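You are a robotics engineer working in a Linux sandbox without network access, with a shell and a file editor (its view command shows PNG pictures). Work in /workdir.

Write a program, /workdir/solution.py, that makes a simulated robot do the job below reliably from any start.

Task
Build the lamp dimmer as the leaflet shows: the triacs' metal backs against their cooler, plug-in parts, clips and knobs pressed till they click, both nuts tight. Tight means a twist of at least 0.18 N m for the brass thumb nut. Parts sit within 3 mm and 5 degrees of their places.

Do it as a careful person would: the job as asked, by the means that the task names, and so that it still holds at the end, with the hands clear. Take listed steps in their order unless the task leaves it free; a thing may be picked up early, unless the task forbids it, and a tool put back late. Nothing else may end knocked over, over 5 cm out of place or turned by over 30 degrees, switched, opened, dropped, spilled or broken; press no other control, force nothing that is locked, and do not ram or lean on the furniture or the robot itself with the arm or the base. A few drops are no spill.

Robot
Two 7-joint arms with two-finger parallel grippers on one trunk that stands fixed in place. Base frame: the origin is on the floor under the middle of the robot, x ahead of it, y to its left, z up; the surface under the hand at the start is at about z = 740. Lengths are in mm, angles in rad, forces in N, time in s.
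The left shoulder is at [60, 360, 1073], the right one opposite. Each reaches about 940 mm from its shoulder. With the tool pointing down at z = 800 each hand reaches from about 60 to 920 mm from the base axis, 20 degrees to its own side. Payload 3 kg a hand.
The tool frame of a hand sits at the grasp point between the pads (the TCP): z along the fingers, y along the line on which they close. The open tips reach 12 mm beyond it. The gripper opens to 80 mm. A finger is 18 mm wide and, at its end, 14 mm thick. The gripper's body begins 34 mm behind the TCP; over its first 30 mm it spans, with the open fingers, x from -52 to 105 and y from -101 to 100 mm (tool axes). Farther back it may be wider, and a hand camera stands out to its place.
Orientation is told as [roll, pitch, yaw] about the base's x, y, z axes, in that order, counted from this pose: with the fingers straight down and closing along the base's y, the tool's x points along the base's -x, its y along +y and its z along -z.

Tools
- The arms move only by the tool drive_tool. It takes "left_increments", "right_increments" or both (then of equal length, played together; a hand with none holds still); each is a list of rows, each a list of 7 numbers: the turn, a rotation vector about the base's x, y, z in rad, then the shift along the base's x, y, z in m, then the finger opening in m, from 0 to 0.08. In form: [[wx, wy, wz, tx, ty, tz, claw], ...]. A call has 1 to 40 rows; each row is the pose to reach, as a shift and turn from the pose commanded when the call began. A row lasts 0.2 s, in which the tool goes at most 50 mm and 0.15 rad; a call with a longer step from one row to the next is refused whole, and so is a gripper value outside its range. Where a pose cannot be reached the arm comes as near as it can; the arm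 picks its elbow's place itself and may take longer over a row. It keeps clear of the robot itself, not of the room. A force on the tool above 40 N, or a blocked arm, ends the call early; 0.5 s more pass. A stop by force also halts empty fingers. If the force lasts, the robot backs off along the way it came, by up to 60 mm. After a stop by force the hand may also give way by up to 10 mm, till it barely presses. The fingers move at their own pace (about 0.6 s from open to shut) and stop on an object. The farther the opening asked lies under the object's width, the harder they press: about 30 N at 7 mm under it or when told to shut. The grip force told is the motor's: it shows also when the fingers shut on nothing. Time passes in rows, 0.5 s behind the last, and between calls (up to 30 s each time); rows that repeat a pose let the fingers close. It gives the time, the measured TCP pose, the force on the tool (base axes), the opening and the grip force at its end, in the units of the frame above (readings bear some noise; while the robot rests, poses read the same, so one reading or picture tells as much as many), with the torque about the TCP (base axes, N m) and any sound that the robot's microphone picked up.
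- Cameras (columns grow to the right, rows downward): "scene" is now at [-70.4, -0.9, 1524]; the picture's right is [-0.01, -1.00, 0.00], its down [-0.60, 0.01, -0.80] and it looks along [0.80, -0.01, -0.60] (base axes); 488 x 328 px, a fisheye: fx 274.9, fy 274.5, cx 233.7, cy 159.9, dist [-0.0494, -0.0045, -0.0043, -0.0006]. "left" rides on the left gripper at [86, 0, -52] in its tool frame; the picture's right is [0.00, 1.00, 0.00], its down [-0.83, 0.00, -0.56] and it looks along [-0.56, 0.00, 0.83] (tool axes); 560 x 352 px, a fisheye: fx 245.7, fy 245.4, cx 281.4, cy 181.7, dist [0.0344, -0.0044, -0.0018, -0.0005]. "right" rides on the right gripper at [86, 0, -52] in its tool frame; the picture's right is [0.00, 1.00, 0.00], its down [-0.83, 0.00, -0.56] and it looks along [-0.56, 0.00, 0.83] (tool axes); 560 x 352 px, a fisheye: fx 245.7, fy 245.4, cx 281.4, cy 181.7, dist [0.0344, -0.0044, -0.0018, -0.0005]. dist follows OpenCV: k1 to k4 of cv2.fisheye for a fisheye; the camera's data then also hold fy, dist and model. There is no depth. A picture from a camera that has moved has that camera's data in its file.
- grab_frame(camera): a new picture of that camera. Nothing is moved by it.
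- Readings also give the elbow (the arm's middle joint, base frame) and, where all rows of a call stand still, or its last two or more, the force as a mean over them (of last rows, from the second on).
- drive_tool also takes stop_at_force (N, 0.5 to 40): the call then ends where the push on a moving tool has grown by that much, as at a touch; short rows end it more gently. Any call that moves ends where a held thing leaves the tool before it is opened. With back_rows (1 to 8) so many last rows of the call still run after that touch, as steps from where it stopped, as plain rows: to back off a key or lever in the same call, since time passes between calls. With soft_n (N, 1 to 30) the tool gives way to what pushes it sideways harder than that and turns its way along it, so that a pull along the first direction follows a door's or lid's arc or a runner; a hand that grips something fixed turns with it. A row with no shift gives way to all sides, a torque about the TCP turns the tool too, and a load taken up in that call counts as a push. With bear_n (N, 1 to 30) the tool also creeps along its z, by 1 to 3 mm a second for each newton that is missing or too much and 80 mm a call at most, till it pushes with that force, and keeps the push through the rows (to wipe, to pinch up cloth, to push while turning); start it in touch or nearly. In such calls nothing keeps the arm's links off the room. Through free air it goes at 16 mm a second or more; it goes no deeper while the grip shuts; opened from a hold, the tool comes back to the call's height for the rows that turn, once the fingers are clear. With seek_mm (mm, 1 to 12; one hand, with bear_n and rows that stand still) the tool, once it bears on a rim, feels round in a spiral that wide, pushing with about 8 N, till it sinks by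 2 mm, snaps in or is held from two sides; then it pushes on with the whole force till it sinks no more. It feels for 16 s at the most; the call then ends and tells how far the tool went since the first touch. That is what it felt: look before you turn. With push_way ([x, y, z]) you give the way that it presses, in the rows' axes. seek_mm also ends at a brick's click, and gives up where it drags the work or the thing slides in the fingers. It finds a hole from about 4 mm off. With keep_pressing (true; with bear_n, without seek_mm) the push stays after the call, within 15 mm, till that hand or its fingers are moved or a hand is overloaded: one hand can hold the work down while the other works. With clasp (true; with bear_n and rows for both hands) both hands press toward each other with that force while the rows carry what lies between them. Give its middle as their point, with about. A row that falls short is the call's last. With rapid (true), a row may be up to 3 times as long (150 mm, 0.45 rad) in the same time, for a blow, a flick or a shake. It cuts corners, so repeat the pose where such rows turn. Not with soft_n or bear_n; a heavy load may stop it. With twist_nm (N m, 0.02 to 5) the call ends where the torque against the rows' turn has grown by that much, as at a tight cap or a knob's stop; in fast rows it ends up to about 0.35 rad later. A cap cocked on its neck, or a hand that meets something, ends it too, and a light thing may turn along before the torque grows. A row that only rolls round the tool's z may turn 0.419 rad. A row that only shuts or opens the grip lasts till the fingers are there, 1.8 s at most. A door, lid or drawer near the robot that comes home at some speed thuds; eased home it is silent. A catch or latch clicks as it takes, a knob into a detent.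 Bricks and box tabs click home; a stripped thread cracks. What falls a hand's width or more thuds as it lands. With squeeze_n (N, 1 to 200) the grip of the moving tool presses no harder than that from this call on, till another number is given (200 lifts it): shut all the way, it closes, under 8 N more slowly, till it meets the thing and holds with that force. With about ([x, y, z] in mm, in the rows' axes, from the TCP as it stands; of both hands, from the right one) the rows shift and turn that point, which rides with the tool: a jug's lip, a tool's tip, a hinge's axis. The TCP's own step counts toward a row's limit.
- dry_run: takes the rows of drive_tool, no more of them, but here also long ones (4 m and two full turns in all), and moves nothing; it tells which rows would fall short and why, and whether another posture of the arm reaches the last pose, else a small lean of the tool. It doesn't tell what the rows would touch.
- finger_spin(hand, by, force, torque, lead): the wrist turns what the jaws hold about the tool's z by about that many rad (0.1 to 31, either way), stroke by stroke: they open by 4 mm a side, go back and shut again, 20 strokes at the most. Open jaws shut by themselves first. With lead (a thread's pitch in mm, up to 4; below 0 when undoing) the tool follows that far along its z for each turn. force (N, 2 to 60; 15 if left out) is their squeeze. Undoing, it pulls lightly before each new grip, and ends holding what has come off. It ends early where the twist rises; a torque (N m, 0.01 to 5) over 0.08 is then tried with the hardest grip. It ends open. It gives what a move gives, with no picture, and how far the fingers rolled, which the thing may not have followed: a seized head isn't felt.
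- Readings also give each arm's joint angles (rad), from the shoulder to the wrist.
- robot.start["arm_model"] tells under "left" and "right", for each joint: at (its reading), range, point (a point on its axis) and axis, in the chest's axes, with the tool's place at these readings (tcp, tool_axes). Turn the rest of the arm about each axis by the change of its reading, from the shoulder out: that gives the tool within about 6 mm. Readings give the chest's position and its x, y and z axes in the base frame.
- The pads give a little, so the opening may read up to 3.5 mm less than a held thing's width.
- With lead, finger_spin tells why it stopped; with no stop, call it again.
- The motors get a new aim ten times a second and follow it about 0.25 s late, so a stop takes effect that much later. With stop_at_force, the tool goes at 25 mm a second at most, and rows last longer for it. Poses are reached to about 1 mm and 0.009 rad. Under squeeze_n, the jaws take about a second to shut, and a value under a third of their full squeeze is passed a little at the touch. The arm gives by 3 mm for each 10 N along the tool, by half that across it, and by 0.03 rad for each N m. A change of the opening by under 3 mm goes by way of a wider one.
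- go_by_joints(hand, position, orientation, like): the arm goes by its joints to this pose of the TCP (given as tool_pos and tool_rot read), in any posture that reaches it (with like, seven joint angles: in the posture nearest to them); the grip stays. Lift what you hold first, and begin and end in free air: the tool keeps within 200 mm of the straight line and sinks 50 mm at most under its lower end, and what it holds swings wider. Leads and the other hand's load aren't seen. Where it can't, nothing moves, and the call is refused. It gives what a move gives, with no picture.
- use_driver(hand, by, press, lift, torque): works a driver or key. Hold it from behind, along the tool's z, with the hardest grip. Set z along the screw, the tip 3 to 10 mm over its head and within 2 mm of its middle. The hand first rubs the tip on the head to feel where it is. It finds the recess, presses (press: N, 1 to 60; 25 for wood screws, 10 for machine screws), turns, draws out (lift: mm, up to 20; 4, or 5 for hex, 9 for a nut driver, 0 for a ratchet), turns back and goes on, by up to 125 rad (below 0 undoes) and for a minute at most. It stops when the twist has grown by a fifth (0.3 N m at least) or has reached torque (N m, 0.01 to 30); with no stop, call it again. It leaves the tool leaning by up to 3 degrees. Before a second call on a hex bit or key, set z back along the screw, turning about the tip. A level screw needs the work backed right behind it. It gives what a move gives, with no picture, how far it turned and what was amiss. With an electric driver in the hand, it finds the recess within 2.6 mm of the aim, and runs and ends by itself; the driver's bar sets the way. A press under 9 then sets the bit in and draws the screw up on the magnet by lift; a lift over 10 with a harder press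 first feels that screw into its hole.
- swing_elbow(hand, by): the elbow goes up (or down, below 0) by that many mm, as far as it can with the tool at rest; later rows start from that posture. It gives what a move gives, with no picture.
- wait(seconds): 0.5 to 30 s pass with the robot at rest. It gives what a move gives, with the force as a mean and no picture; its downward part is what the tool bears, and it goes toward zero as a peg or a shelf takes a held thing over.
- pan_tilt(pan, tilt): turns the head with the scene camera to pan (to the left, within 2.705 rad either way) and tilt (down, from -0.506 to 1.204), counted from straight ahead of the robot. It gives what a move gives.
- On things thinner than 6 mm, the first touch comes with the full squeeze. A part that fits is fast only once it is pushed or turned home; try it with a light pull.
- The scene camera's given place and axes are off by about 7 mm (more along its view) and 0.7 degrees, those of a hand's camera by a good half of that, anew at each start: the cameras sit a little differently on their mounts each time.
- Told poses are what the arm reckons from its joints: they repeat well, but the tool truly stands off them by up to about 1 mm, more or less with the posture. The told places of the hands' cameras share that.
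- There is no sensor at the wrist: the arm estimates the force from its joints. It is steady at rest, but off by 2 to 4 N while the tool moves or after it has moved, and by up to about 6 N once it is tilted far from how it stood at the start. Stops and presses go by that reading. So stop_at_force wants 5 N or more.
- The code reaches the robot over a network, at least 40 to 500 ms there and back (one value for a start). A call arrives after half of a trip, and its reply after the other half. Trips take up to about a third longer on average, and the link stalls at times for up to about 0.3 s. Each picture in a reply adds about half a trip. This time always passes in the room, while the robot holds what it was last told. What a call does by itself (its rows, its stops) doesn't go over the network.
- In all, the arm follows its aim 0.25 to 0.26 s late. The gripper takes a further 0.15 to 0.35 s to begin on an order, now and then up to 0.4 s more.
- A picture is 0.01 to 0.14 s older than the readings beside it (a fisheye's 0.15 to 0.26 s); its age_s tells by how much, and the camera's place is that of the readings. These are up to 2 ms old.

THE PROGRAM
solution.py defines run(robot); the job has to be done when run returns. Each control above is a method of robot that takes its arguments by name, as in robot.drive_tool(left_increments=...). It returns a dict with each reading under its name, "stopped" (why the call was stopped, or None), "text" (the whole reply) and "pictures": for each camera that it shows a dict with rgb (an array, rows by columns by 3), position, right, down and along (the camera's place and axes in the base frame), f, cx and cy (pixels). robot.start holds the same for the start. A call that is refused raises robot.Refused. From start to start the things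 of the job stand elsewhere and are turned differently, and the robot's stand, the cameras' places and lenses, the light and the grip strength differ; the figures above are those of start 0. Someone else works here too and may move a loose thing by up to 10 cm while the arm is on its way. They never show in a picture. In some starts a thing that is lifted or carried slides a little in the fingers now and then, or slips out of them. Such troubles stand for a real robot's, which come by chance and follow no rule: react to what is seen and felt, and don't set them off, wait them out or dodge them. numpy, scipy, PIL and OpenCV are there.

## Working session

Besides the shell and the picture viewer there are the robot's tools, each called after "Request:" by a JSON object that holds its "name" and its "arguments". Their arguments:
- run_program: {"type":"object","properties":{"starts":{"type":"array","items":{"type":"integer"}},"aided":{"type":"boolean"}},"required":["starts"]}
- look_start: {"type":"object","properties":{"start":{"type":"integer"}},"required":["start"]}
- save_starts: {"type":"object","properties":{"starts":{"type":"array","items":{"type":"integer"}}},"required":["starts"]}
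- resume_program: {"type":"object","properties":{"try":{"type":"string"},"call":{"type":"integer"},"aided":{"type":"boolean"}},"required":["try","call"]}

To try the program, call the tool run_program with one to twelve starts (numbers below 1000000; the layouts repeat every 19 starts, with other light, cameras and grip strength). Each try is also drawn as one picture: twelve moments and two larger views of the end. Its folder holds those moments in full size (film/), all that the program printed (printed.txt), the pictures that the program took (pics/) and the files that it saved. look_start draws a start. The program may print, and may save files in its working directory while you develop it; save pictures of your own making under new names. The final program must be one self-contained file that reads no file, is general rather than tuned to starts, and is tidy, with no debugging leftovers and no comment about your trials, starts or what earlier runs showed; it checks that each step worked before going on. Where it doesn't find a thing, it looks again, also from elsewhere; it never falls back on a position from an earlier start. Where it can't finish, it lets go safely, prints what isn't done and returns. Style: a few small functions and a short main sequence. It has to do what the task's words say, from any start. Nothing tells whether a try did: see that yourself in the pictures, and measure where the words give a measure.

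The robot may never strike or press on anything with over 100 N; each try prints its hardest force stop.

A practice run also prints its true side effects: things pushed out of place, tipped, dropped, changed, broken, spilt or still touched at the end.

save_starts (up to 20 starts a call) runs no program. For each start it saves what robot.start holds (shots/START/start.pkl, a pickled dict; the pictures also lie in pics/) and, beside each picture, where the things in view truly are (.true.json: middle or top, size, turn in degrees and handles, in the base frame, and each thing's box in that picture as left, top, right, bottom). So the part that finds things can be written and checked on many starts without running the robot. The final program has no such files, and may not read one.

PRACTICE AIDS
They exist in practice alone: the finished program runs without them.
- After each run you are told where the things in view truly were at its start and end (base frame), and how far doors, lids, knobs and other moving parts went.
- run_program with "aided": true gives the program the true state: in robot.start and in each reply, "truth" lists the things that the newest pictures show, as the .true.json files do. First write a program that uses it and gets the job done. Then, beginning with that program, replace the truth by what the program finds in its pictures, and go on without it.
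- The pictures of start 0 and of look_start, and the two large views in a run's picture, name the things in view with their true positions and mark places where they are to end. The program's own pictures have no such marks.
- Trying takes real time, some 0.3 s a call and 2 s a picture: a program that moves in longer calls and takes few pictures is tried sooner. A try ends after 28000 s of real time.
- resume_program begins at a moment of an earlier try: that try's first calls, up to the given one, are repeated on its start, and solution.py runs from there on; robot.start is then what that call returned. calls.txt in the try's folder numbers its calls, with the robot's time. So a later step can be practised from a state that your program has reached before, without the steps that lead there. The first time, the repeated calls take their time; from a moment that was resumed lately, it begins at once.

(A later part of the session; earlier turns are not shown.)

View /workdir/tmp/s0_scene.png

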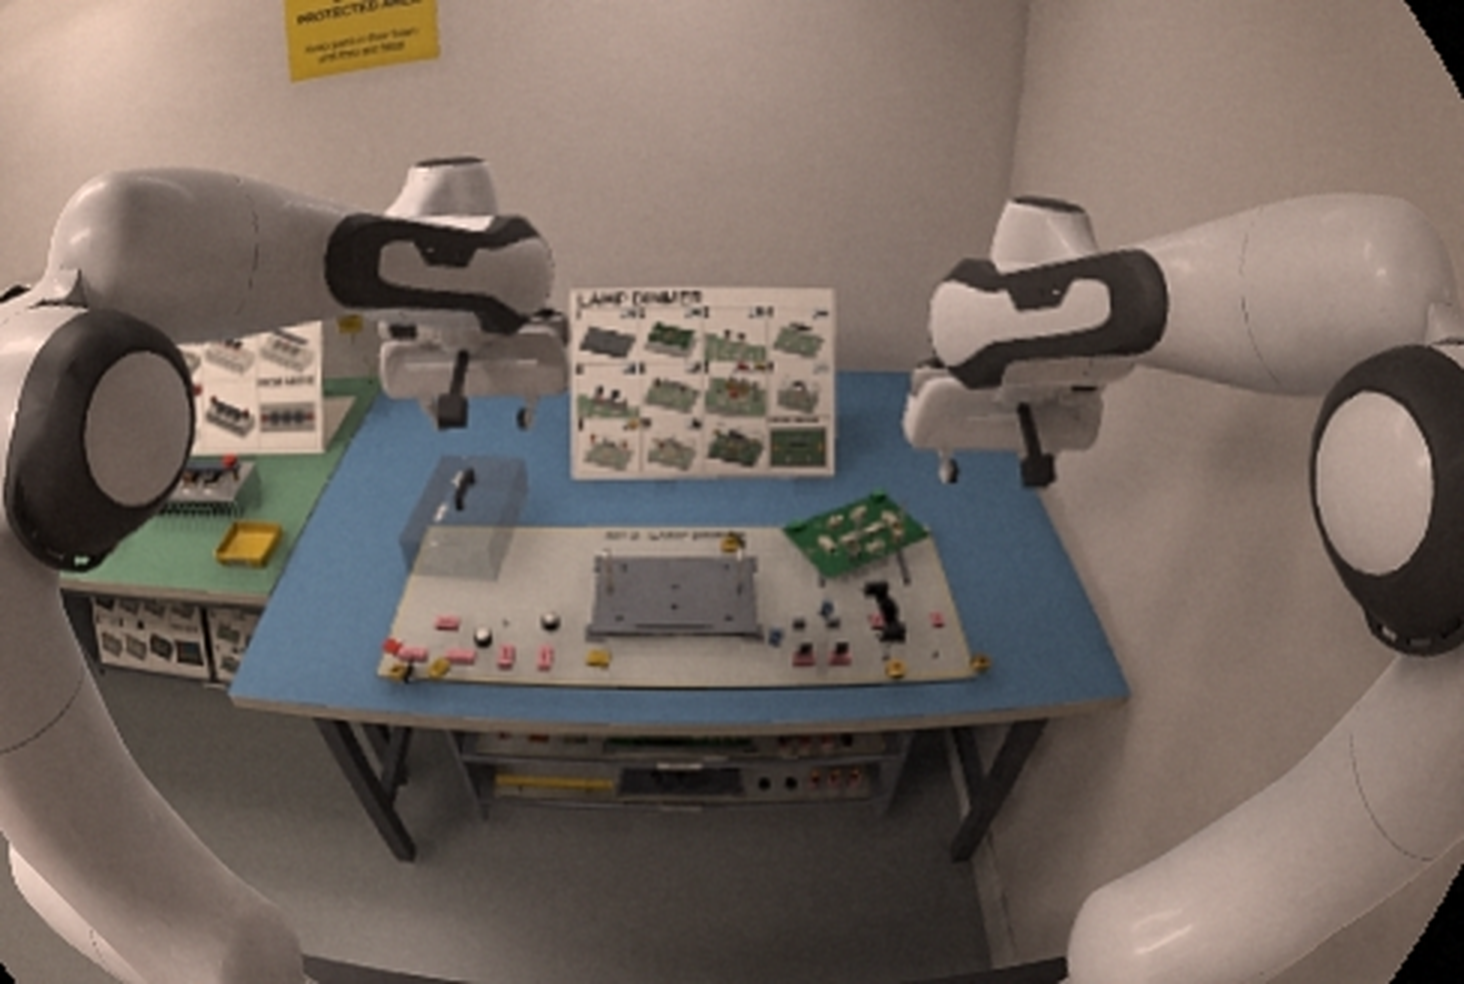

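View /workdir/tmp/s0_left.png

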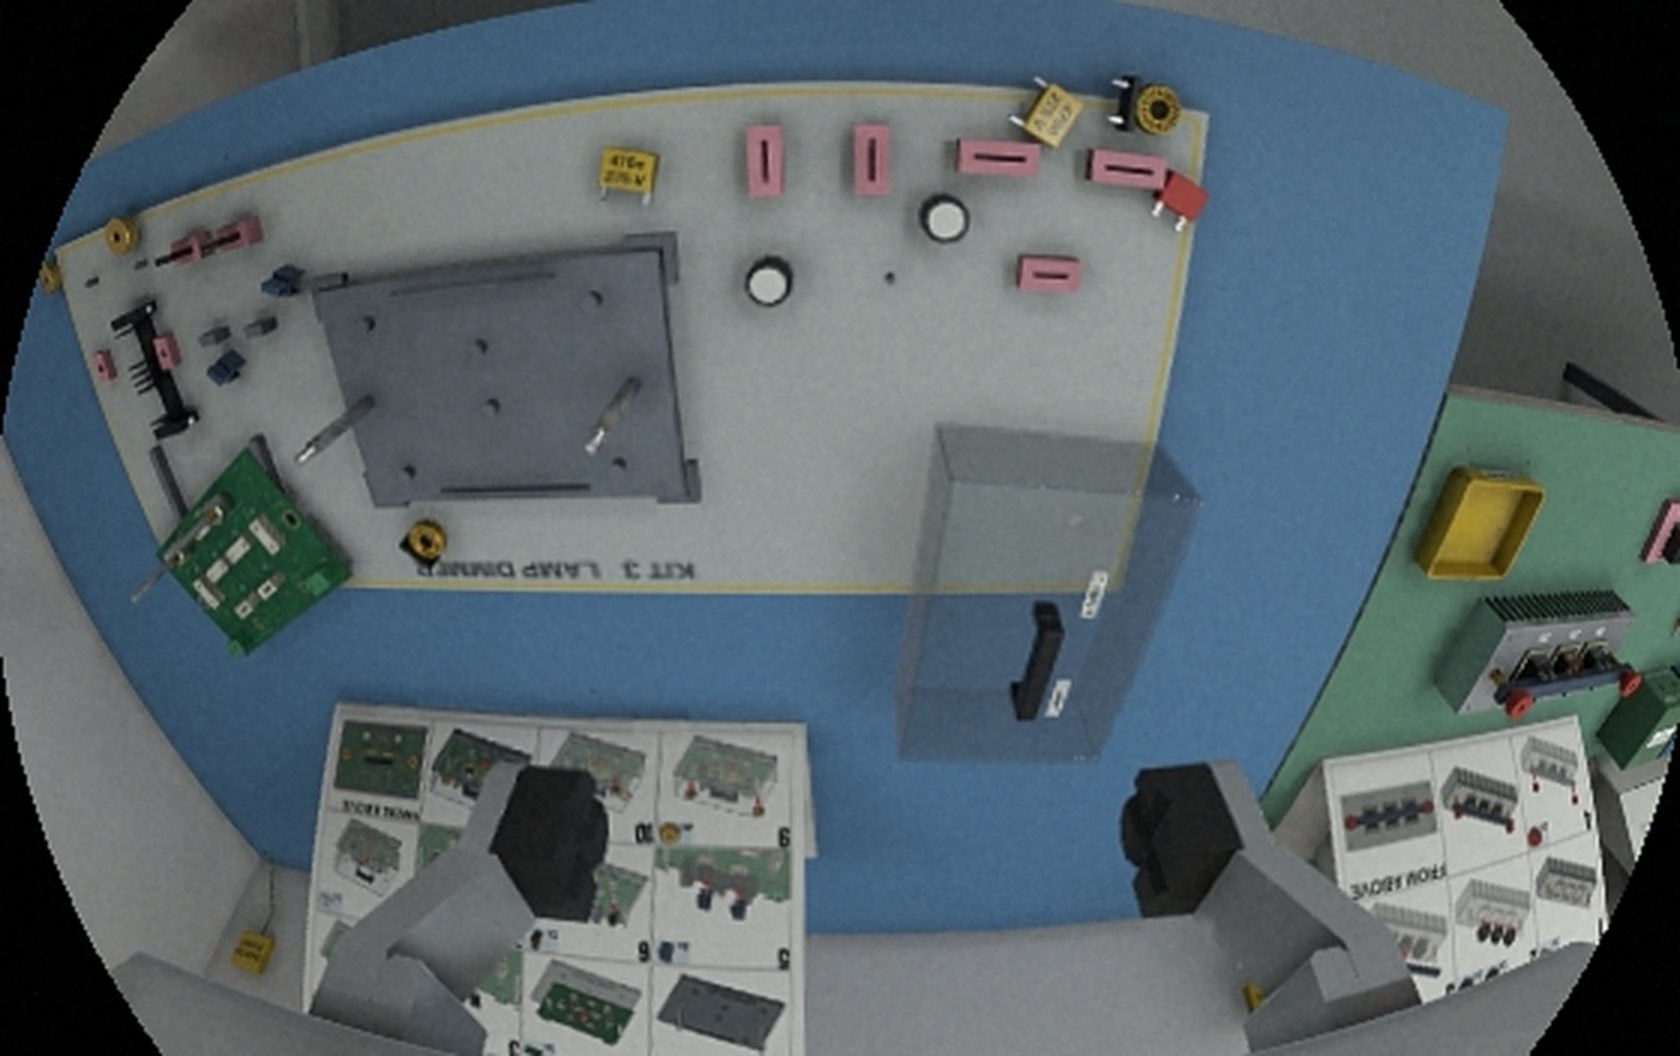

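View /workdir/tmp/s0_right.png

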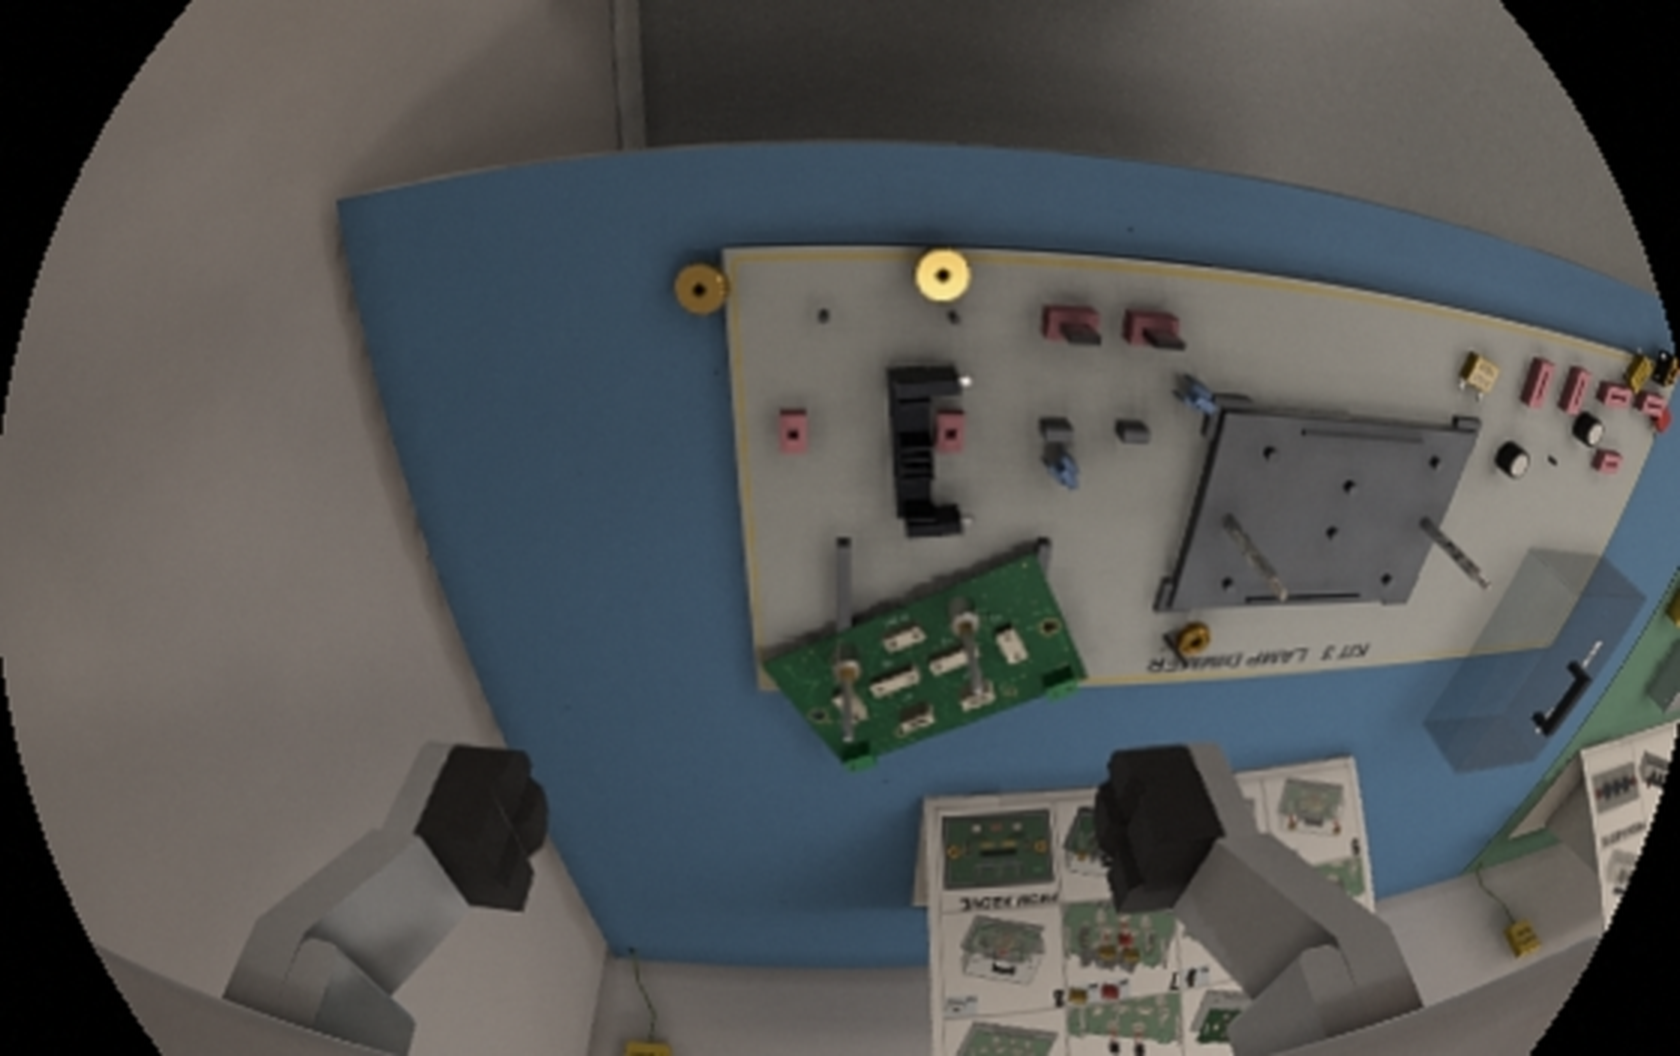

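```bash
cd /workdir; python3 -c "
import json,glob,pickle
for s in range(19):
    t=json.load(open(f'shots/{s}/pics/000_scene.true.json'))['things']
    st=pickle.load(open(f'shots/{s}/start.pkl','rb'))
    print('---',s, st['left_tool_pos'], st['right_tool_pos'], st['chest position'], len(t))
    for x in t: print('  %-16s'%x['name'],x['centre'],'yaw',x['yaw'],'tilt',x['tilt'],x['foot_top_z'], {k:v for k,v in x.items() if k not in ('name','centre','yaw','tilt','foot_top_z','size','box')} or '')
"
```

```text
--- 0 [655.0, 215.7, 1066.4] [566.0, -310.5, 1061.5] [0.1, -0.2, 1073.0] 16
  dimmer board     [826.0, -248.0, 795.0] yaw -62.0 tilt 0 [758.0, 833.0] 
  triac cooler     [663.0, -258.0, 760.0] yaw 5.0 tilt 90 [748.0, 772.0] 
  dimmer cover     [842.0, 322.0, 794.0] yaw 176.0 tilt 0 [748.0, 841.0] 
  power triac      [590.0, -145.0, 766.0] yaw -90.0 tilt 0 [750.0, 783.0] 
  power triac      [590.0, -190.0, 766.0] yaw -90.0 tilt 0 [750.0, 783.0] 
  spring clip      [625.0, -113.0, 761.0] yaw 64.0 tilt 0 [748.0, 773.0] 
  spring clip      [672.0, -184.0, 761.0] yaw -136.0 tilt 0 [748.0, 773.0] 
  ring choke       [810.0, -66.0, 755.0] yaw -47.0 tilt 93 [746.0, 764.0] 
  ring choke       [558.0, 356.0, 755.0] yaw -94.0 tilt 93 [746.0, 764.0] 
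  mains capacitor  [566.0, 306.0, 753.0] yaw 152.0 tilt 90 [748.0, 758.0] 
  mains capacitor  [597.0, 107.0, 753.0] yaw -104.0 tilt 90 [748.0, 758.0] 
  plug-in fuse     [604.0, 380.0, 753.0] yaw -115.0 tilt 90 [748.0, 758.0] 
  brass thumb nut  [566.0, -258.0, 755.0] yaw -106.0 tilt 0 [748.0, 763.0] 
  brass thumb nut  [574.0, -375.0, 749.0] yaw 111.0 tilt 11 [738.0, 759.0] 
  dimmer knob      [653.0, 175.0, 756.0] yaw -90.0 tilt 0 [748.0, 765.0] 
  dimmer knob      [621.0, 260.0, 756.0] yaw -13.0 tilt 0 [748.0, 765.0] 
--- 1 [671.5, 122.1, 1035.5] [492.3, -355.1, 1048.3] [0.0, -0.3, 1073.0] 16
  dimmer board     [836.0, -297.0, 794.0] yaw 177.0 tilt 10 [740.0, 848.0] 
  triac cooler     [664.0, -406.0, 760.0] yaw 44.0 tilt 90 [748.0, 772.0] 
  dimmer cover     [808.0, 251.0, 794.0] yaw -172.0 tilt 0 [748.0, 841.0] 
  power triac      [590.0, -195.0, 766.0] yaw -90.0 tilt 0 [750.0, 783.0] 
  power triac      [590.0, -240.0, 766.0] yaw -90.0 tilt 0 [750.0, 783.0] 
  spring clip      [749.0, -196.0, 761.0] yaw 143.0 tilt 0 [748.0, 773.0] 
  spring clip      [638.0, -274.0, 761.0] yaw -177.0 tilt 0 [748.0, 773.0] 
  ring choke       [525.0, 76.0, 747.0] yaw -31.0 tilt 93 [738.0, 756.0] 
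  ring choke       [592.0, -154.0, 755.0] yaw 133.0 tilt 93 [746.0, 764.0] 
  mains capacitor  [761.0, 99.0, 753.0] yaw -18.0 tilt 90 [748.0, 758.0] 
  mains capacitor  [604.0, 258.0, 753.0] yaw 126.0 tilt 90 [748.0, 758.0] 
  plug-in fuse     [595.0, 88.0, 753.0] yaw -69.0 tilt 90 [748.0, 758.0] 
  brass thumb nut  [590.0, -300.0, 755.0] yaw 90.0 tilt 0 [748.0, 763.0] 
  brass thumb nut  [523.0, -311.0, 747.0] yaw 136.0 tilt 0 [740.0, 755.0] 
  dimmer knob      [673.0, 137.0, 756.0] yaw 158.0 tilt 0 [748.0, 765.0] 
  dimmer knob      [648.0, 220.0, 756.0] yaw -103.0 tilt 0 [748.0, 765.0] 
--- 2 [683.0, 124.0, 1016.6] [410.9, -311.5, 1007.7] [0.1, 0.0, 1073.0] 16
  dimmer board     [789.0, -361.0, 793.0] yaw -92.0 tilt 17 [740.0, 846.0] 
  triac cooler     [621.0, -327.0, 762.0] yaw -122.0 tilt 65 [742.0, 783.0] 
  dimmer cover     [703.0, 279.0, 794.0] yaw -91.0 tilt 0 [748.0, 841.0] 
  power triac      [540.0, -195.0, 766.0] yaw -90.0 tilt 0 [750.0, 783.0] 
  power triac      [540.0, -240.0, 766.0] yaw -90.0 tilt 0 [750.0, 783.0] 
  spring clip      [637.0, -199.0, 761.0] yaw -11.0 tilt 0 [748.0, 773.0] 
  spring clip      [646.0, -235.0, 761.0] yaw -45.0 tilt 0 [748.0, 773.0] 
  ring choke       [476.0, 234.0, 747.0] yaw 32.0 tilt 93 [738.0, 756.0] 
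  ring choke       [490.0, 17.0, 747.0] yaw -95.0 tilt 93 [738.0, 756.0] 
  mains capacitor  [495.0, 66.0, 748.0] yaw 83.0 tilt 59 [736.0, 761.0] 
  mains capacitor  [489.0, 121.0, 753.0] yaw -102.0 tilt 180 [740.0, 767.0] 
  plug-in fuse     [599.0, 335.0, 753.0] yaw -96.0 tilt 90 [748.0, 758.0] 
  brass thumb nut  [476.0, -312.0, 747.0] yaw 6.0 tilt 0 [740.0, 755.0] 
  brass thumb nut  [545.0, -409.0, 755.0] yaw -92.0 tilt 0 [748.0, 763.0] 
  dimmer knob      [567.0, 104.0, 756.0] yaw 89.0 tilt 0 [748.0, 765.0] 
  dimmer knob      [603.0, 185.0, 756.0] yaw -90.0 tilt 0 [748.0, 765.0] 
--- 3 [609.3, 188.4, 1061.3] [488.6, -250.2, 1050.9] [0.1, -0.0, 1073.0] 16
  dimmer board     [653.0, -254.0, 795.0] yaw 36.0 tilt 0 [758.0, 833.0] 
  triac cooler     [501.0, -240.0, 771.0] yaw -90.0 tilt 0 [750.0, 793.0] 
  dimmer cover     [644.0, 398.0, 794.0] yaw 119.0 tilt 0 [748.0, 841.0] 
  power triac      [440.0, -95.0, 766.0] yaw -90.0 tilt 0 [750.0, 783.0] 
  power triac      [440.0, -140.0, 766.0] yaw -90.0 tilt 0 [750.0, 783.0] 
  spring clip      [518.0, -70.0, 761.0] yaw 111.0 tilt 0 [748.0, 773.0] 
  spring clip      [520.0, -142.0, 761.0] yaw -81.0 tilt 0 [748.0, 773.0] 
  ring choke       [459.0, 150.0, 755.0] yaw -4.0 tilt 93 [746.0, 764.0] 
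  ring choke       [405.0, 43.0, 754.0] yaw -5.0 tilt 90 [746.0, 761.0] 
  mains capacitor  [431.0, 363.0, 757.0] yaw 172.0 tilt 109 [748.0, 766.0] 
  mains capacitor  [371.0, 109.0, 745.0] yaw 179.0 tilt 90 [740.0, 750.0] 
  plug-in fuse     [422.0, 156.0, 753.0] yaw 170.0 tilt 90 [748.0, 758.0] 
  brass thumb nut  [393.0, -263.0, 749.0] yaw -42.0 tilt 9 [738.0, 759.0] 
  brass thumb nut  [463.0, -325.0, 749.0] yaw 158.0 tilt 10 [738.0, 759.0] 
  dimmer knob      [612.0, 217.0, 756.0] yaw -150.0 tilt 0 [748.0, 765.0] 
  dimmer knob      [503.0, 285.0, 756.0] yaw -90.0 tilt 0 [748.0, 765.0] 
--- 4 [663.0, 165.2, 1064.7] [603.2, -299.9, 994.8] [0.0, 0.1, 1073.0] 16
  dimmer board     [714.0, -243.0, 791.0] yaw 177.0 tilt 5 [748.0, 834.0] 
  triac cooler     [535.0, -254.0, 760.0] yaw -112.0 tilt 90 [748.0, 772.0] 
  dimmer cover     [696.0, 309.0, 794.0] yaw -169.0 tilt 0 [748.0, 841.0] 
  power triac      [490.0, -145.0, 766.0] yaw -90.0 tilt 0 [750.0, 783.0] 
  power triac      [490.0, -190.0, 766.0] yaw -90.0 tilt 0 [750.0, 783.0] 
  spring clip      [590.0, -174.0, 761.0] yaw -73.0 tilt 0 [748.0, 773.0] 
  spring clip      [522.0, -193.0, 761.0] yaw -113.0 tilt 0 [748.0, 773.0] 
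  ring choke       [492.0, 57.0, 755.0] yaw -69.0 tilt 93 [746.0, 764.0] 
  ring choke       [447.0, 56.0, 752.0] yaw -14.0 tilt 107 [736.0, 768.0] 
  mains capacitor  [744.0, 67.0, 753.0] yaw -150.0 tilt 90 [748.0, 758.0] 
  mains capacitor  [442.0, 174.0, 754.0] yaw 166.0 tilt 2 [740.0, 767.0] 
  plug-in fuse     [468.0, 252.0, 753.0] yaw 175.0 tilt 90 [748.0, 758.0] 
  brass thumb nut  [429.0, -227.0, 747.0] yaw 38.0 tilt 0 [740.0, 755.0] 
  brass thumb nut  [445.0, -360.0, 749.0] yaw -156.0 tilt 10 [738.0, 759.0] 
  dimmer knob      [524.0, 191.0, 756.0] yaw -59.0 tilt 0 [748.0, 765.0] 
  dimmer knob      [546.0, 286.0, 756.0] yaw -25.0 tilt 0 [748.0, 765.0] 
--- 5 [617.4, 290.3, 1020.1] [507.9, -189.5, 1002.7] [0.1, 0.0, 1073.0] 16
  dimmer board     [721.0, -177.0, 795.0] yaw 122.0 tilt 0 [758.0, 833.0] 
  triac cooler     [535.0, -229.0, 760.0] yaw -77.0 tilt 90 [748.0, 772.0] 
  dimmer cover     [719.0, 412.0, 793.0] yaw -167.0 tilt 3 [740.0, 846.0] 
  power triac      [490.0, -95.0, 766.0] yaw -90.0 tilt 0 [750.0, 783.0] 
  power triac      [490.0, -140.0, 766.0] yaw -90.0 tilt 0 [750.0, 783.0] 
  spring clip      [550.0, -95.0, 763.0] yaw -90.0 tilt 0 [750.0, 776.0] 
  spring clip      [592.0, -147.0, 761.0] yaw 129.0 tilt 0 [748.0, 773.0] 
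  ring choke       [427.0, 408.0, 747.0] yaw 77.0 tilt 93 [738.0, 756.0] 
  ring choke       [460.0, 70.0, 755.0] yaw 77.0 tilt 93 [746.0, 764.0] 
  mains capacitor  [706.0, 109.0, 753.0] yaw 78.0 tilt 90 [748.0, 758.0] 
  mains capacitor  [759.0, 281.0, 752.0] yaw 32.0 tilt 101 [740.0, 764.0] 
  plug-in fuse     [528.0, 440.0, 753.0] yaw -85.0 tilt 90 [748.0, 758.0] 
  brass thumb nut  [443.0, -114.0, 749.0] yaw -150.0 tilt 9 [738.0, 759.0] 
  brass thumb nut  [443.0, -373.0, 747.0] yaw -1.0 tilt 0 [740.0, 755.0] 
  dimmer knob      [661.0, 229.0, 756.0] yaw 156.0 tilt 0 [748.0, 765.0] 
  dimmer knob      [574.0, 252.0, 756.0] yaw 163.0 tilt 0 [748.0, 765.0] 
--- 6 [636.0, 280.4, 1007.8] [607.4, -261.8, 987.8] [-0.0, -0.1, 1073.1] 16
  dimmer board     [775.0, -195.0, 795.0] yaw -90.0 tilt 0 [758.0, 833.0] 
  triac cooler     [668.0, -306.0, 760.0] yaw 46.0 tilt 90 [748.0, 772.0] 
  dimmer cover     [783.0, 269.0, 794.0] yaw -1.0 tilt 0 [748.0, 841.0] 
  power triac      [590.0, -95.0, 766.0] yaw -90.0 tilt 0 [750.0, 783.0] 
  power triac      [590.0, -140.0, 766.0] yaw -90.0 tilt 0 [750.0, 783.0] 
  spring clip      [609.0, -35.0, 761.0] yaw -152.0 tilt 0 [748.0, 773.0] 
  spring clip      [633.0, -160.0, 761.0] yaw 76.0 tilt 0 [748.0, 773.0] 
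  ring choke       [539.0, -22.0, 747.0] yaw -91.0 tilt 93 [738.0, 756.0] 
  ring choke       [816.0, 152.0, 755.0] yaw -28.0 tilt 93 [746.0, 764.0] 
  mains capacitor  [626.0, 348.0, 753.0] yaw -78.0 tilt 90 [748.0, 758.0] 
  mains capacitor  [557.0, 395.0, 753.0] yaw 58.0 tilt 90 [748.0, 758.0] 
  plug-in fuse     [661.0, 450.0, 751.0] yaw -103.0 tilt 95 [740.0, 762.0] 
  brass thumb nut  [590.0, -200.0, 755.0] yaw 90.0 tilt 0 [748.0, 763.0] 
  brass thumb nut  [541.0, -231.0, 747.0] yaw -90.0 tilt 0 [740.0, 755.0] 
  dimmer knob      [653.0, 225.0, 756.0] yaw -90.0 tilt 0 [748.0, 765.0] 
  dimmer knob      [632.0, 303.0, 756.0] yaw 77.0 tilt 0 [748.0, 765.0] 
--- 7 [548.6, 159.6, 992.5] [481.2, -239.7, 986.2] [0.2, 0.0, 1072.9] 16
  dimmer board     [863.0, -246.0, 791.0] yaw -9.0 tilt 8 [740.0, 841.0] 
  triac cooler     [679.0, -199.0, 760.0] yaw 108.0 tilt 90 [748.0, 772.0] 
  dimmer cover     [818.0, 328.0, 794.0] yaw 179.0 tilt 0 [748.0, 841.0] 
  power triac      [590.0, -95.0, 766.0] yaw -90.0 tilt 0 [750.0, 783.0] 
  power triac      [590.0, -140.0, 766.0] yaw -90.0 tilt 0 [750.0, 783.0] 
  spring clip      [617.0, -87.0, 761.0] yaw -90.0 tilt 0 [748.0, 773.0] 
  spring clip      [650.0, -140.0, 763.0] yaw -90.0 tilt 0 [750.0, 776.0] 
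  ring choke       [701.0, 437.0, 755.0] yaw -90.0 tilt 97 [745.0, 765.0] 
  ring choke       [529.0, 106.0, 747.0] yaw 57.0 tilt 93 [738.0, 756.0] 
  mains capacitor  [824.0, 219.0, 753.0] yaw -96.0 tilt 90 [748.0, 758.0] 
  mains capacitor  [548.0, 254.0, 751.0] yaw 148.0 tilt 78 [738.0, 763.0] 
  plug-in fuse     [548.0, 429.0, 750.0] yaw 20.0 tilt 82 [739.0, 762.0] 
  brass thumb nut  [520.0, -273.0, 747.0] yaw 74.0 tilt 0 [740.0, 755.0] 
  brass thumb nut  [659.0, -380.0, 747.0] yaw 56.0 tilt 0 [740.0, 755.0] 
  dimmer knob      [749.0, 216.0, 756.0] yaw 131.0 tilt 0 [748.0, 765.0] 
  dimmer knob      [648.0, 240.0, 756.0] yaw 125.0 tilt 0 [748.0, 765.0] 
--- 8 [559.8, 198.7, 1086.6] [579.4, -359.8, 1056.4] [-0.1, 0.1, 1072.8] 16
  dimmer board     [763.0, -99.0, 789.0] yaw 87.0 tilt 12 [740.0, 838.0] 
  triac cooler     [565.0, -264.0, 767.0] yaw -70.0 tilt 87 [747.0, 788.0] 
  dimmer cover     [667.0, 429.0, 794.0] yaw 137.0 tilt 0 [748.0, 841.0] 
  power triac      [490.0, -95.0, 766.0] yaw -90.0 tilt 0 [750.0, 783.0] 
  power triac      [490.0, -140.0, 766.0] yaw -90.0 tilt 0 [750.0, 783.0] 
  spring clip      [581.0, -106.0, 761.0] yaw -45.0 tilt 0 [748.0, 773.0] 
  spring clip      [531.0, -136.0, 761.0] yaw -180.0 tilt 0 [748.0, 773.0] 
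  ring choke       [715.0, 212.0, 755.0] yaw -117.0 tilt 93 [746.0, 764.0] 
  ring choke       [456.0, 468.0, 747.0] yaw 118.0 tilt 93 [738.0, 756.0] 
  mains capacitor  [473.0, 131.0, 753.0] yaw -56.0 tilt 90 [748.0, 758.0] 
  mains capacitor  [455.0, 260.0, 753.0] yaw 100.0 tilt 90 [748.0, 758.0] 
  plug-in fuse     [719.0, 165.0, 753.0] yaw -90.0 tilt 90 [748.0, 758.0] 
  brass thumb nut  [541.0, -349.0, 747.0] yaw 32.0 tilt 0 [740.0, 755.0] 
  brass thumb nut  [564.0, -408.0, 747.0] yaw -130.0 tilt 0 [740.0, 755.0] 
  dimmer knob      [564.0, 201.0, 756.0] yaw 75.0 tilt 0 [748.0, 765.0] 
  dimmer knob      [537.0, 261.0, 756.0] yaw -142.0 tilt 0 [748.0, 765.0] 
--- 9 [674.4, 186.0, 1090.1] [472.9, -213.2, 1044.6] [-0.2, -0.0, 1073.1] 16
  dimmer board     [765.0, -329.0, 792.0] yaw -169.0 tilt 10 [742.0, 843.0] 
  triac cooler     [573.0, -262.0, 760.0] yaw -113.0 tilt 90 [748.0, 772.0] 
  dimmer cover     [717.0, 351.0, 794.0] yaw 109.0 tilt 0 [748.0, 841.0] 
  power triac      [540.0, -145.0, 766.0] yaw -90.0 tilt 0 [750.0, 783.0] 
  power triac      [540.0, -190.0, 766.0] yaw -90.0 tilt 0 [750.0, 783.0] 
  spring clip      [573.0, -123.0, 761.0] yaw 162.0 tilt 0 [748.0, 773.0] 
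  spring clip      [600.0, -190.0, 763.0] yaw -90.0 tilt 0 [750.0, 776.0] 
  ring choke       [553.0, 349.0, 769.0] yaw -94.0 tilt 19 [747.0, 792.0] 
  ring choke       [755.0, 81.0, 755.0] yaw -11.0 tilt 93 [746.0, 764.0] 
  mains capacitor  [568.0, 426.0, 745.0] yaw 82.0 tilt 90 [740.0, 750.0] 
  mains capacitor  [504.0, 272.0, 753.0] yaw 38.0 tilt 90 [748.0, 758.0] 
  plug-in fuse     [529.0, 428.0, 745.0] yaw 159.0 tilt 90 [740.0, 750.0] 
  brass thumb nut  [506.0, -246.0, 755.0] yaw 9.0 tilt 0 [748.0, 763.0] 
  brass thumb nut  [499.0, -398.0, 747.0] yaw 130.0 tilt 0 [740.0, 755.0] 
  dimmer knob      [608.0, 162.0, 756.0] yaw 31.0 tilt 0 [748.0, 765.0] 
  dimmer knob      [571.0, 261.0, 756.0] yaw -72.0 tilt 0 [748.0, 765.0] 
--- 10 [513.4, 244.5, 1020.7] [496.7, -224.3, 987.5] [-0.1, -0.1, 1072.8] 16
  dimmer board     [773.0, -234.0, 795.0] yaw -58.0 tilt 0 [758.0, 833.0] 
  triac cooler     [601.0, -309.0, 764.0] yaw -75.0 tilt 90 [740.0, 788.0] 
  dimmer cover     [717.0, 325.0, 794.0] yaw -90.0 tilt 0 [748.0, 841.0] 
  power triac      [540.0, -95.0, 766.0] yaw -90.0 tilt 0 [750.0, 783.0] 
  power triac      [540.0, -140.0, 766.0] yaw -90.0 tilt 0 [750.0, 783.0] 
  spring clip      [576.0, -89.0, 761.0] yaw -11.0 tilt 0 [748.0, 773.0] 
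  spring clip      [640.0, -143.0, 761.0] yaw 117.0 tilt 0 [748.0, 773.0] 
  ring choke       [802.0, 133.0, 755.0] yaw 72.0 tilt 93 [746.0, 764.0] 
  ring choke       [834.0, 205.0, 747.0] yaw 34.0 tilt 93 [738.0, 756.0] 
  mains capacitor  [575.0, 465.0, 745.0] yaw -9.0 tilt 90 [740.0, 750.0] 
  mains capacitor  [673.0, 466.0, 745.0] yaw -172.0 tilt 90 [740.0, 750.0] 
  plug-in fuse     [536.0, 44.0, 753.0] yaw 10.0 tilt 90 [748.0, 758.0] 
  brass thumb nut  [512.0, -173.0, 755.0] yaw -93.0 tilt 0 [748.0, 763.0] 
  brass thumb nut  [507.0, -297.0, 755.0] yaw -13.0 tilt 0 [748.0, 763.0] 
  dimmer knob      [603.0, 225.0, 756.0] yaw -90.0 tilt 0 [748.0, 765.0] 
  dimmer knob      [599.0, 313.0, 756.0] yaw -150.0 tilt 0 [748.0, 765.0] 
--- 11 [595.6, 214.5, 1043.2] [519.3, -260.7, 1067.9] [-0.1, 0.3, 1073.0] 16
  dimmer board     [660.0, -283.0, 795.0] yaw -91.0 tilt 0 [758.0, 833.0] 
  triac cooler     [506.0, -270.0, 767.0] yaw -94.0 tilt 89 [748.0, 786.0] 
  dimmer cover     [647.0, 374.0, 792.0] yaw -54.0 tilt 3 [740.0, 845.0] 
  power triac      [440.0, -145.0, 766.0] yaw -90.0 tilt 0 [750.0, 783.0] 
  power triac      [440.0, -190.0, 766.0] yaw -90.0 tilt 0 [750.0, 783.0] 
  spring clip      [476.0, -161.0, 761.0] yaw 14.0 tilt 0 [748.0, 773.0] 
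  spring clip      [463.0, -227.0, 761.0] yaw -113.0 tilt 0 [748.0, 773.0] 
  ring choke       [408.0, 231.0, 755.0] yaw 65.0 tilt 93 [746.0, 764.0] 
  ring choke       [397.0, 415.0, 747.0] yaw 168.0 tilt 93 [738.0, 756.0] 
  mains capacitor  [651.0, 165.0, 753.0] yaw -7.0 tilt 90 [748.0, 758.0] 
  mains capacitor  [454.0, 53.0, 753.0] yaw -3.0 tilt 90 [748.0, 758.0] 
  plug-in fuse     [477.0, 403.0, 750.0] yaw 94.0 tilt 90 [740.0, 760.0] 
  brass thumb nut  [369.0, -301.0, 747.0] yaw -173.0 tilt 0 [740.0, 755.0] 
  brass thumb nut  [445.0, -337.0, 755.0] yaw -169.0 tilt 0 [748.0, 763.0] 
  dimmer knob      [481.0, 190.0, 756.0] yaw -50.0 tilt 0 [748.0, 765.0] 
  dimmer knob      [503.0, 235.0, 756.0] yaw -90.0 tilt 0 [748.0, 765.0] 
--- 12 [614.5, 171.4, 1008.2] [523.9, -288.2, 1056.8] [0.1, 0.1, 1073.1] 16
  dimmer board     [761.0, -344.0, 791.0] yaw 102.0 tilt 8 [740.0, 842.0] 
  triac cooler     [651.0, -290.0, 771.0] yaw -90.0 tilt 0 [750.0, 793.0] 
  dimmer cover     [780.0, 270.0, 794.0] yaw 100.0 tilt 0 [748.0, 841.0] 
  power triac      [590.0, -145.0, 766.0] yaw -90.0 tilt 0 [750.0, 783.0] 
  power triac      [590.0, -190.0, 766.0] yaw -90.0 tilt 0 [750.0, 783.0] 
  spring clip      [697.0, -171.0, 761.0] yaw 134.0 tilt 0 [748.0, 773.0] 
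  spring clip      [664.0, -194.0, 761.0] yaw 148.0 tilt 0 [748.0, 773.0] 
  ring choke       [550.0, 130.0, 752.0] yaw 0.0 tilt 69 [737.0, 768.0] 
  ring choke       [591.0, 407.0, 759.0] yaw -22.0 tilt 0 [740.0, 777.0] 
  mains capacitor  [644.0, 380.0, 753.0] yaw -114.0 tilt 90 [748.0, 758.0] 
  mains capacitor  [673.0, 303.0, 753.0] yaw -87.0 tilt 90 [748.0, 758.0] 
  plug-in fuse     [533.0, 92.0, 745.0] yaw 9.0 tilt 90 [740.0, 750.0] 
  brass thumb nut  [546.0, -252.0, 749.0] yaw 42.0 tilt 11 [738.0, 759.0] 
  brass thumb nut  [527.0, -349.0, 747.0] yaw -129.0 tilt 0 [740.0, 755.0] 
  dimmer knob      [634.0, 162.0, 756.0] yaw -155.0 tilt 0 [748.0, 765.0] 
  dimmer knob      [630.0, 283.0, 756.0] yaw -78.0 tilt 0 [748.0, 765.0] 
--- 13 [481.4, 62.6, 1044.0] [563.3, -293.0, 1014.8] [-0.0, -0.1, 1073.1] 16
  dimmer board     [796.0, -362.0, 792.0] yaw -77.0 tilt 13 [740.0, 844.0] 
  triac cooler     [568.0, -294.0, 770.0] yaw 4.0 tilt 1 [748.0, 793.0] 
  dimmer cover     [717.0, 225.0, 794.0] yaw -90.0 tilt 0 [748.0, 841.0] 
  power triac      [540.0, -195.0, 766.0] yaw -90.0 tilt 0 [750.0, 783.0] 
  power triac      [540.0, -240.0, 766.0] yaw -90.0 tilt 0 [750.0, 783.0] 
  spring clip      [601.0, -168.0, 761.0] yaw 151.0 tilt 0 [748.0, 773.0] 
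  spring clip      [578.0, -231.0, 761.0] yaw 103.0 tilt 0 [748.0, 773.0] 
  ring choke       [537.0, 341.0, 755.0] yaw -12.0 tilt 93 [746.0, 764.0] 
  ring choke       [474.0, 276.0, 747.0] yaw -36.0 tilt 93 [738.0, 756.0] 
  mains capacitor  [823.0, 159.0, 745.0] yaw -164.0 tilt 90 [740.0, 750.0] 
  mains capacitor  [487.0, 166.0, 745.0] yaw -19.0 tilt 90 [740.0, 750.0] 
  plug-in fuse     [528.0, 2.0, 753.0] yaw -160.0 tilt 90 [748.0, 758.0] 
  brass thumb nut  [474.0, -327.0, 747.0] yaw -155.0 tilt 0 [740.0, 755.0] 
  brass thumb nut  [489.0, -378.0, 747.0] yaw 58.0 tilt 0 [740.0, 755.0] 
  dimmer knob      [603.0, 125.0, 756.0] yaw -90.0 tilt 0 [748.0, 765.0] 
  dimmer knob      [600.0, 198.0, 756.0] yaw 37.0 tilt 0 [748.0, 765.0] 
--- 14 [606.4, 268.2, 1072.8] [494.8, -177.1, 1064.6] [0.1, -0.0, 1073.0] 16
  dimmer board     [689.0, -177.0, 795.0] yaw -37.0 tilt 0 [758.0, 833.0] 
  triac cooler     [551.0, -240.0, 771.0] yaw -90.0 tilt 0 [750.0, 793.0] 
  dimmer cover     [719.0, 390.0, 793.0] yaw -72.0 tilt 3 [740.0, 845.0] 
  power triac      [490.0, -95.0, 766.0] yaw -90.0 tilt 0 [750.0, 783.0] 
  power triac      [490.0, -140.0, 766.0] yaw -90.0 tilt 0 [750.0, 783.0] 
  spring clip      [550.0, -95.0, 763.0] yaw -90.0 tilt 0 [750.0, 776.0] 
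  spring clip      [550.0, -140.0, 763.0] yaw -90.0 tilt 0 [750.0, 776.0] 
  ring choke       [485.0, 452.0, 753.0] yaw -99.0 tilt 82 [739.0, 767.0] 
  ring choke       [692.0, 234.0, 755.0] yaw -125.0 tilt 93 [746.0, 764.0] 
  mains capacitor  [446.0, 72.0, 749.0] yaw 113.0 tilt 67 [737.0, 762.0] 
  mains capacitor  [466.0, 312.0, 753.0] yaw 50.0 tilt 90 [748.0, 758.0] 
  plug-in fuse     [716.0, 121.0, 753.0] yaw -117.0 tilt 90 [748.0, 758.0] 
  brass thumb nut  [490.0, -200.0, 755.0] yaw 90.0 tilt 0 [748.0, 763.0] 
  brass thumb nut  [443.0, -235.0, 749.0] yaw 53.0 tilt 9 [738.0, 759.0] 
  dimmer knob      [529.0, 227.0, 756.0] yaw -172.0 tilt 0 [748.0, 765.0] 
  dimmer knob      [526.0, 343.0, 756.0] yaw 36.0 tilt 0 [748.0, 765.0] 
--- 15 [578.6, 219.2, 1053.5] [504.1, -249.8, 1090.5] [0.2, 0.0, 1073.0] 16
  dimmer board     [846.0, -261.0, 795.0] yaw 104.0 tilt 0 [758.0, 833.0] 
  triac cooler     [699.0, -289.0, 771.0] yaw 80.0 tilt 0 [750.0, 793.0] 
  dimmer cover     [882.0, 315.0, 793.0] yaw 97.0 tilt 4 [740.0, 846.0] 
  power triac      [640.0, -145.0, 766.0] yaw -90.0 tilt 0 [750.0, 783.0] 
  power triac      [640.0, -190.0, 766.0] yaw -90.0 tilt 0 [750.0, 783.0] 
  spring clip      [735.0, -142.0, 761.0] yaw -34.0 tilt 0 [748.0, 773.0] 
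  spring clip      [741.0, -184.0, 761.0] yaw 45.0 tilt 0 [748.0, 773.0] 
  ring choke       [774.0, 166.0, 755.0] yaw 164.0 tilt 93 [746.0, 764.0] 
  ring choke       [687.0, 399.0, 754.0] yaw -96.0 tilt 108 [736.0, 772.0] 
  mains capacitor  [632.0, 56.0, 753.0] yaw 112.0 tilt 90 [748.0, 758.0] 
  mains capacitor  [750.0, 256.0, 753.0] yaw -116.0 tilt 90 [748.0, 758.0] 
  plug-in fuse     [879.0, 156.0, 753.0] yaw -73.0 tilt 90 [748.0, 758.0] 
  brass thumb nut  [644.0, -283.0, 755.0] yaw -124.0 tilt 0 [748.0, 763.0] 
  brass thumb nut  [611.0, -409.0, 747.0] yaw 175.0 tilt 0 [740.0, 755.0] 
  dimmer knob      [708.0, 212.0, 756.0] yaw 160.0 tilt 0 [748.0, 765.0] 
  dimmer knob      [705.0, 257.0, 756.0] yaw 167.0 tilt 0 [748.0, 765.0] 
--- 16 [521.8, 156.1, 1011.5] [490.3, -325.9, 1048.0] [-0.1, 0.1, 1072.8] 16
  dimmer board     [706.0, -326.0, 795.0] yaw 76.0 tilt 0 [758.0, 833.0] 
  triac cooler     [531.0, -401.0, 760.0] yaw -82.0 tilt 90 [748.0, 772.0] 
  dimmer cover     [675.0, 282.0, 794.0] yaw -73.0 tilt 0 [748.0, 841.0] 
  power triac      [490.0, -195.0, 766.0] yaw -90.0 tilt 0 [750.0, 783.0] 
  power triac      [490.0, -240.0, 766.0] yaw -90.0 tilt 0 [750.0, 783.0] 
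  spring clip      [599.0, -186.0, 761.0] yaw 38.0 tilt 0 [748.0, 773.0] 
  spring clip      [580.0, -281.0, 761.0] yaw 154.0 tilt 0 [748.0, 773.0] 
  ring choke       [547.0, 180.0, 761.0] yaw 75.0 tilt 97 [745.0, 777.0] 
  ring choke       [762.0, 9.0, 759.0] yaw -38.0 tilt 1 [740.0, 778.0] 
  mains capacitor  [473.0, 267.0, 753.0] yaw -155.0 tilt 90 [748.0, 758.0] 
  mains capacitor  [543.0, 305.0, 753.0] yaw -21.0 tilt 90 [748.0, 758.0] 
  plug-in fuse     [477.0, 36.0, 753.0] yaw 111.0 tilt 90 [748.0, 758.0] 
  brass thumb nut  [427.0, -306.0, 747.0] yaw -124.0 tilt 0 [740.0, 755.0] 
  brass thumb nut  [458.0, -366.0, 755.0] yaw 73.0 tilt 0 [748.0, 763.0] 
  dimmer knob      [543.0, 137.0, 756.0] yaw -25.0 tilt 0 [748.0, 765.0] 
  dimmer knob      [552.0, 225.0, 756.0] yaw -8.0 tilt 0 [748.0, 765.0] 
--- 17 [592.6, 323.1, 1050.2] [515.3, -201.0, 1040.7] [-0.0, -0.1, 1073.0] 16
  dimmer board     [678.0, -257.0, 795.0] yaw -121.0 tilt 0 [758.0, 833.0] 
  triac cooler     [498.0, -235.0, 760.0] yaw -126.0 tilt 90 [748.0, 772.0] 
  dimmer cover     [744.0, 392.0, 793.0] yaw -12.0 tilt 3 [740.0, 845.0] 
  power triac      [490.0, -95.0, 766.0] yaw -90.0 tilt 0 [750.0, 783.0] 
  power triac      [490.0, -140.0, 766.0] yaw -90.0 tilt 0 [750.0, 783.0] 
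  spring clip      [640.0, -98.0, 761.0] yaw 58.0 tilt 0 [748.0, 773.0] 
  spring clip      [538.0, -134.0, 761.0] yaw 90.0 tilt 0 [748.0, 773.0] 
  ring choke       [545.0, 411.0, 755.0] yaw 167.0 tilt 93 [746.0, 764.0] 
  ring choke       [420.0, 237.0, 747.0] yaw -159.0 tilt 93 [738.0, 756.0] 
  mains capacitor  [513.0, 451.0, 751.0] yaw 88.0 tilt 89 [740.0, 762.0] 
  mains capacitor  [691.0, 269.0, 753.0] yaw -125.0 tilt 90 [748.0, 758.0] 
  plug-in fuse     [496.0, 178.0, 753.0] yaw -173.0 tilt 90 [748.0, 758.0] 
  brass thumb nut  [422.0, -190.0, 747.0] yaw -71.0 tilt 0 [740.0, 755.0] 
  brass thumb nut  [431.0, -264.0, 747.0] yaw 105.0 tilt 0 [740.0, 755.0] 
  dimmer knob      [553.0, 225.0, 756.0] yaw -90.0 tilt 0 [748.0, 765.0] 
  dimmer knob      [519.0, 361.0, 756.0] yaw 25.0 tilt 0 [748.0, 765.0] 
--- 18 [582.1, 219.9, 1048.7] [579.4, -185.5, 1031.9] [-0.1, -0.1, 1073.1] 16
  dimmer board     [632.0, -249.0, 795.0] yaw 67.0 tilt 0 [758.0, 833.0] 
  triac cooler     [501.0, -240.0, 771.0] yaw -90.0 tilt 0 [750.0, 793.0] 
  dimmer cover     [617.0, 325.0, 794.0] yaw -90.0 tilt 0 [748.0, 841.0] 
  power triac      [440.0, -95.0, 766.0] yaw -90.0 tilt 0 [750.0, 783.0] 
  power triac      [440.0, -140.0, 766.0] yaw -90.0 tilt 0 [750.0, 783.0] 
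  spring clip      [547.0, -109.0, 761.0] yaw 139.0 tilt 0 [748.0, 773.0] 
  spring clip      [499.0, -174.0, 761.0] yaw -179.0 tilt 0 [748.0, 773.0] 
  ring choke       [401.0, 201.0, 753.0] yaw 6.0 tilt 114 [738.0, 769.0] 
  ring choke       [700.0, 77.0, 755.0] yaw 43.0 tilt 93 [746.0, 764.0] 
  mains capacitor  [453.0, 479.0, 745.0] yaw -41.0 tilt 90 [740.0, 750.0] 
  mains capacitor  [524.0, 481.0, 745.0] yaw 119.0 tilt 90 [740.0, 750.0] 
  plug-in fuse     [446.0, 396.0, 764.0] yaw 31.0 tilt 0 [751.0, 777.0] 
  brass thumb nut  [448.0, -251.0, 755.0] yaw -53.0 tilt 0 [748.0, 763.0] 
  brass thumb nut  [452.0, -325.0, 749.0] yaw 54.0 tilt 10 [738.0, 759.0] 
  dimmer knob      [519.0, 207.0, 756.0] yaw -118.0 tilt 0 [748.0, 765.0] 
  dimmer knob      [517.0, 310.0, 756.0] yaw 75.0 tilt 0 [748.0, 765.0] 
```

```bash
cd /workdir; python3 -c "
from PIL import Image
for k in range(2):
    W=Image.new('RGB',(1800,1500))
    for i,s in enumerate(range(k*10,min(19,k*10+10))):
        im=Image.open(f'shots/{s}/pics/000_scene.png').crop((90,140,390,240)).resize((900,300),Image.LANCZOS)
        W.paste(im,((i%2)*900,(i//2)*300))
    W.save(f'tmp/all{k}.png')
"
```

```text
(no output)
```

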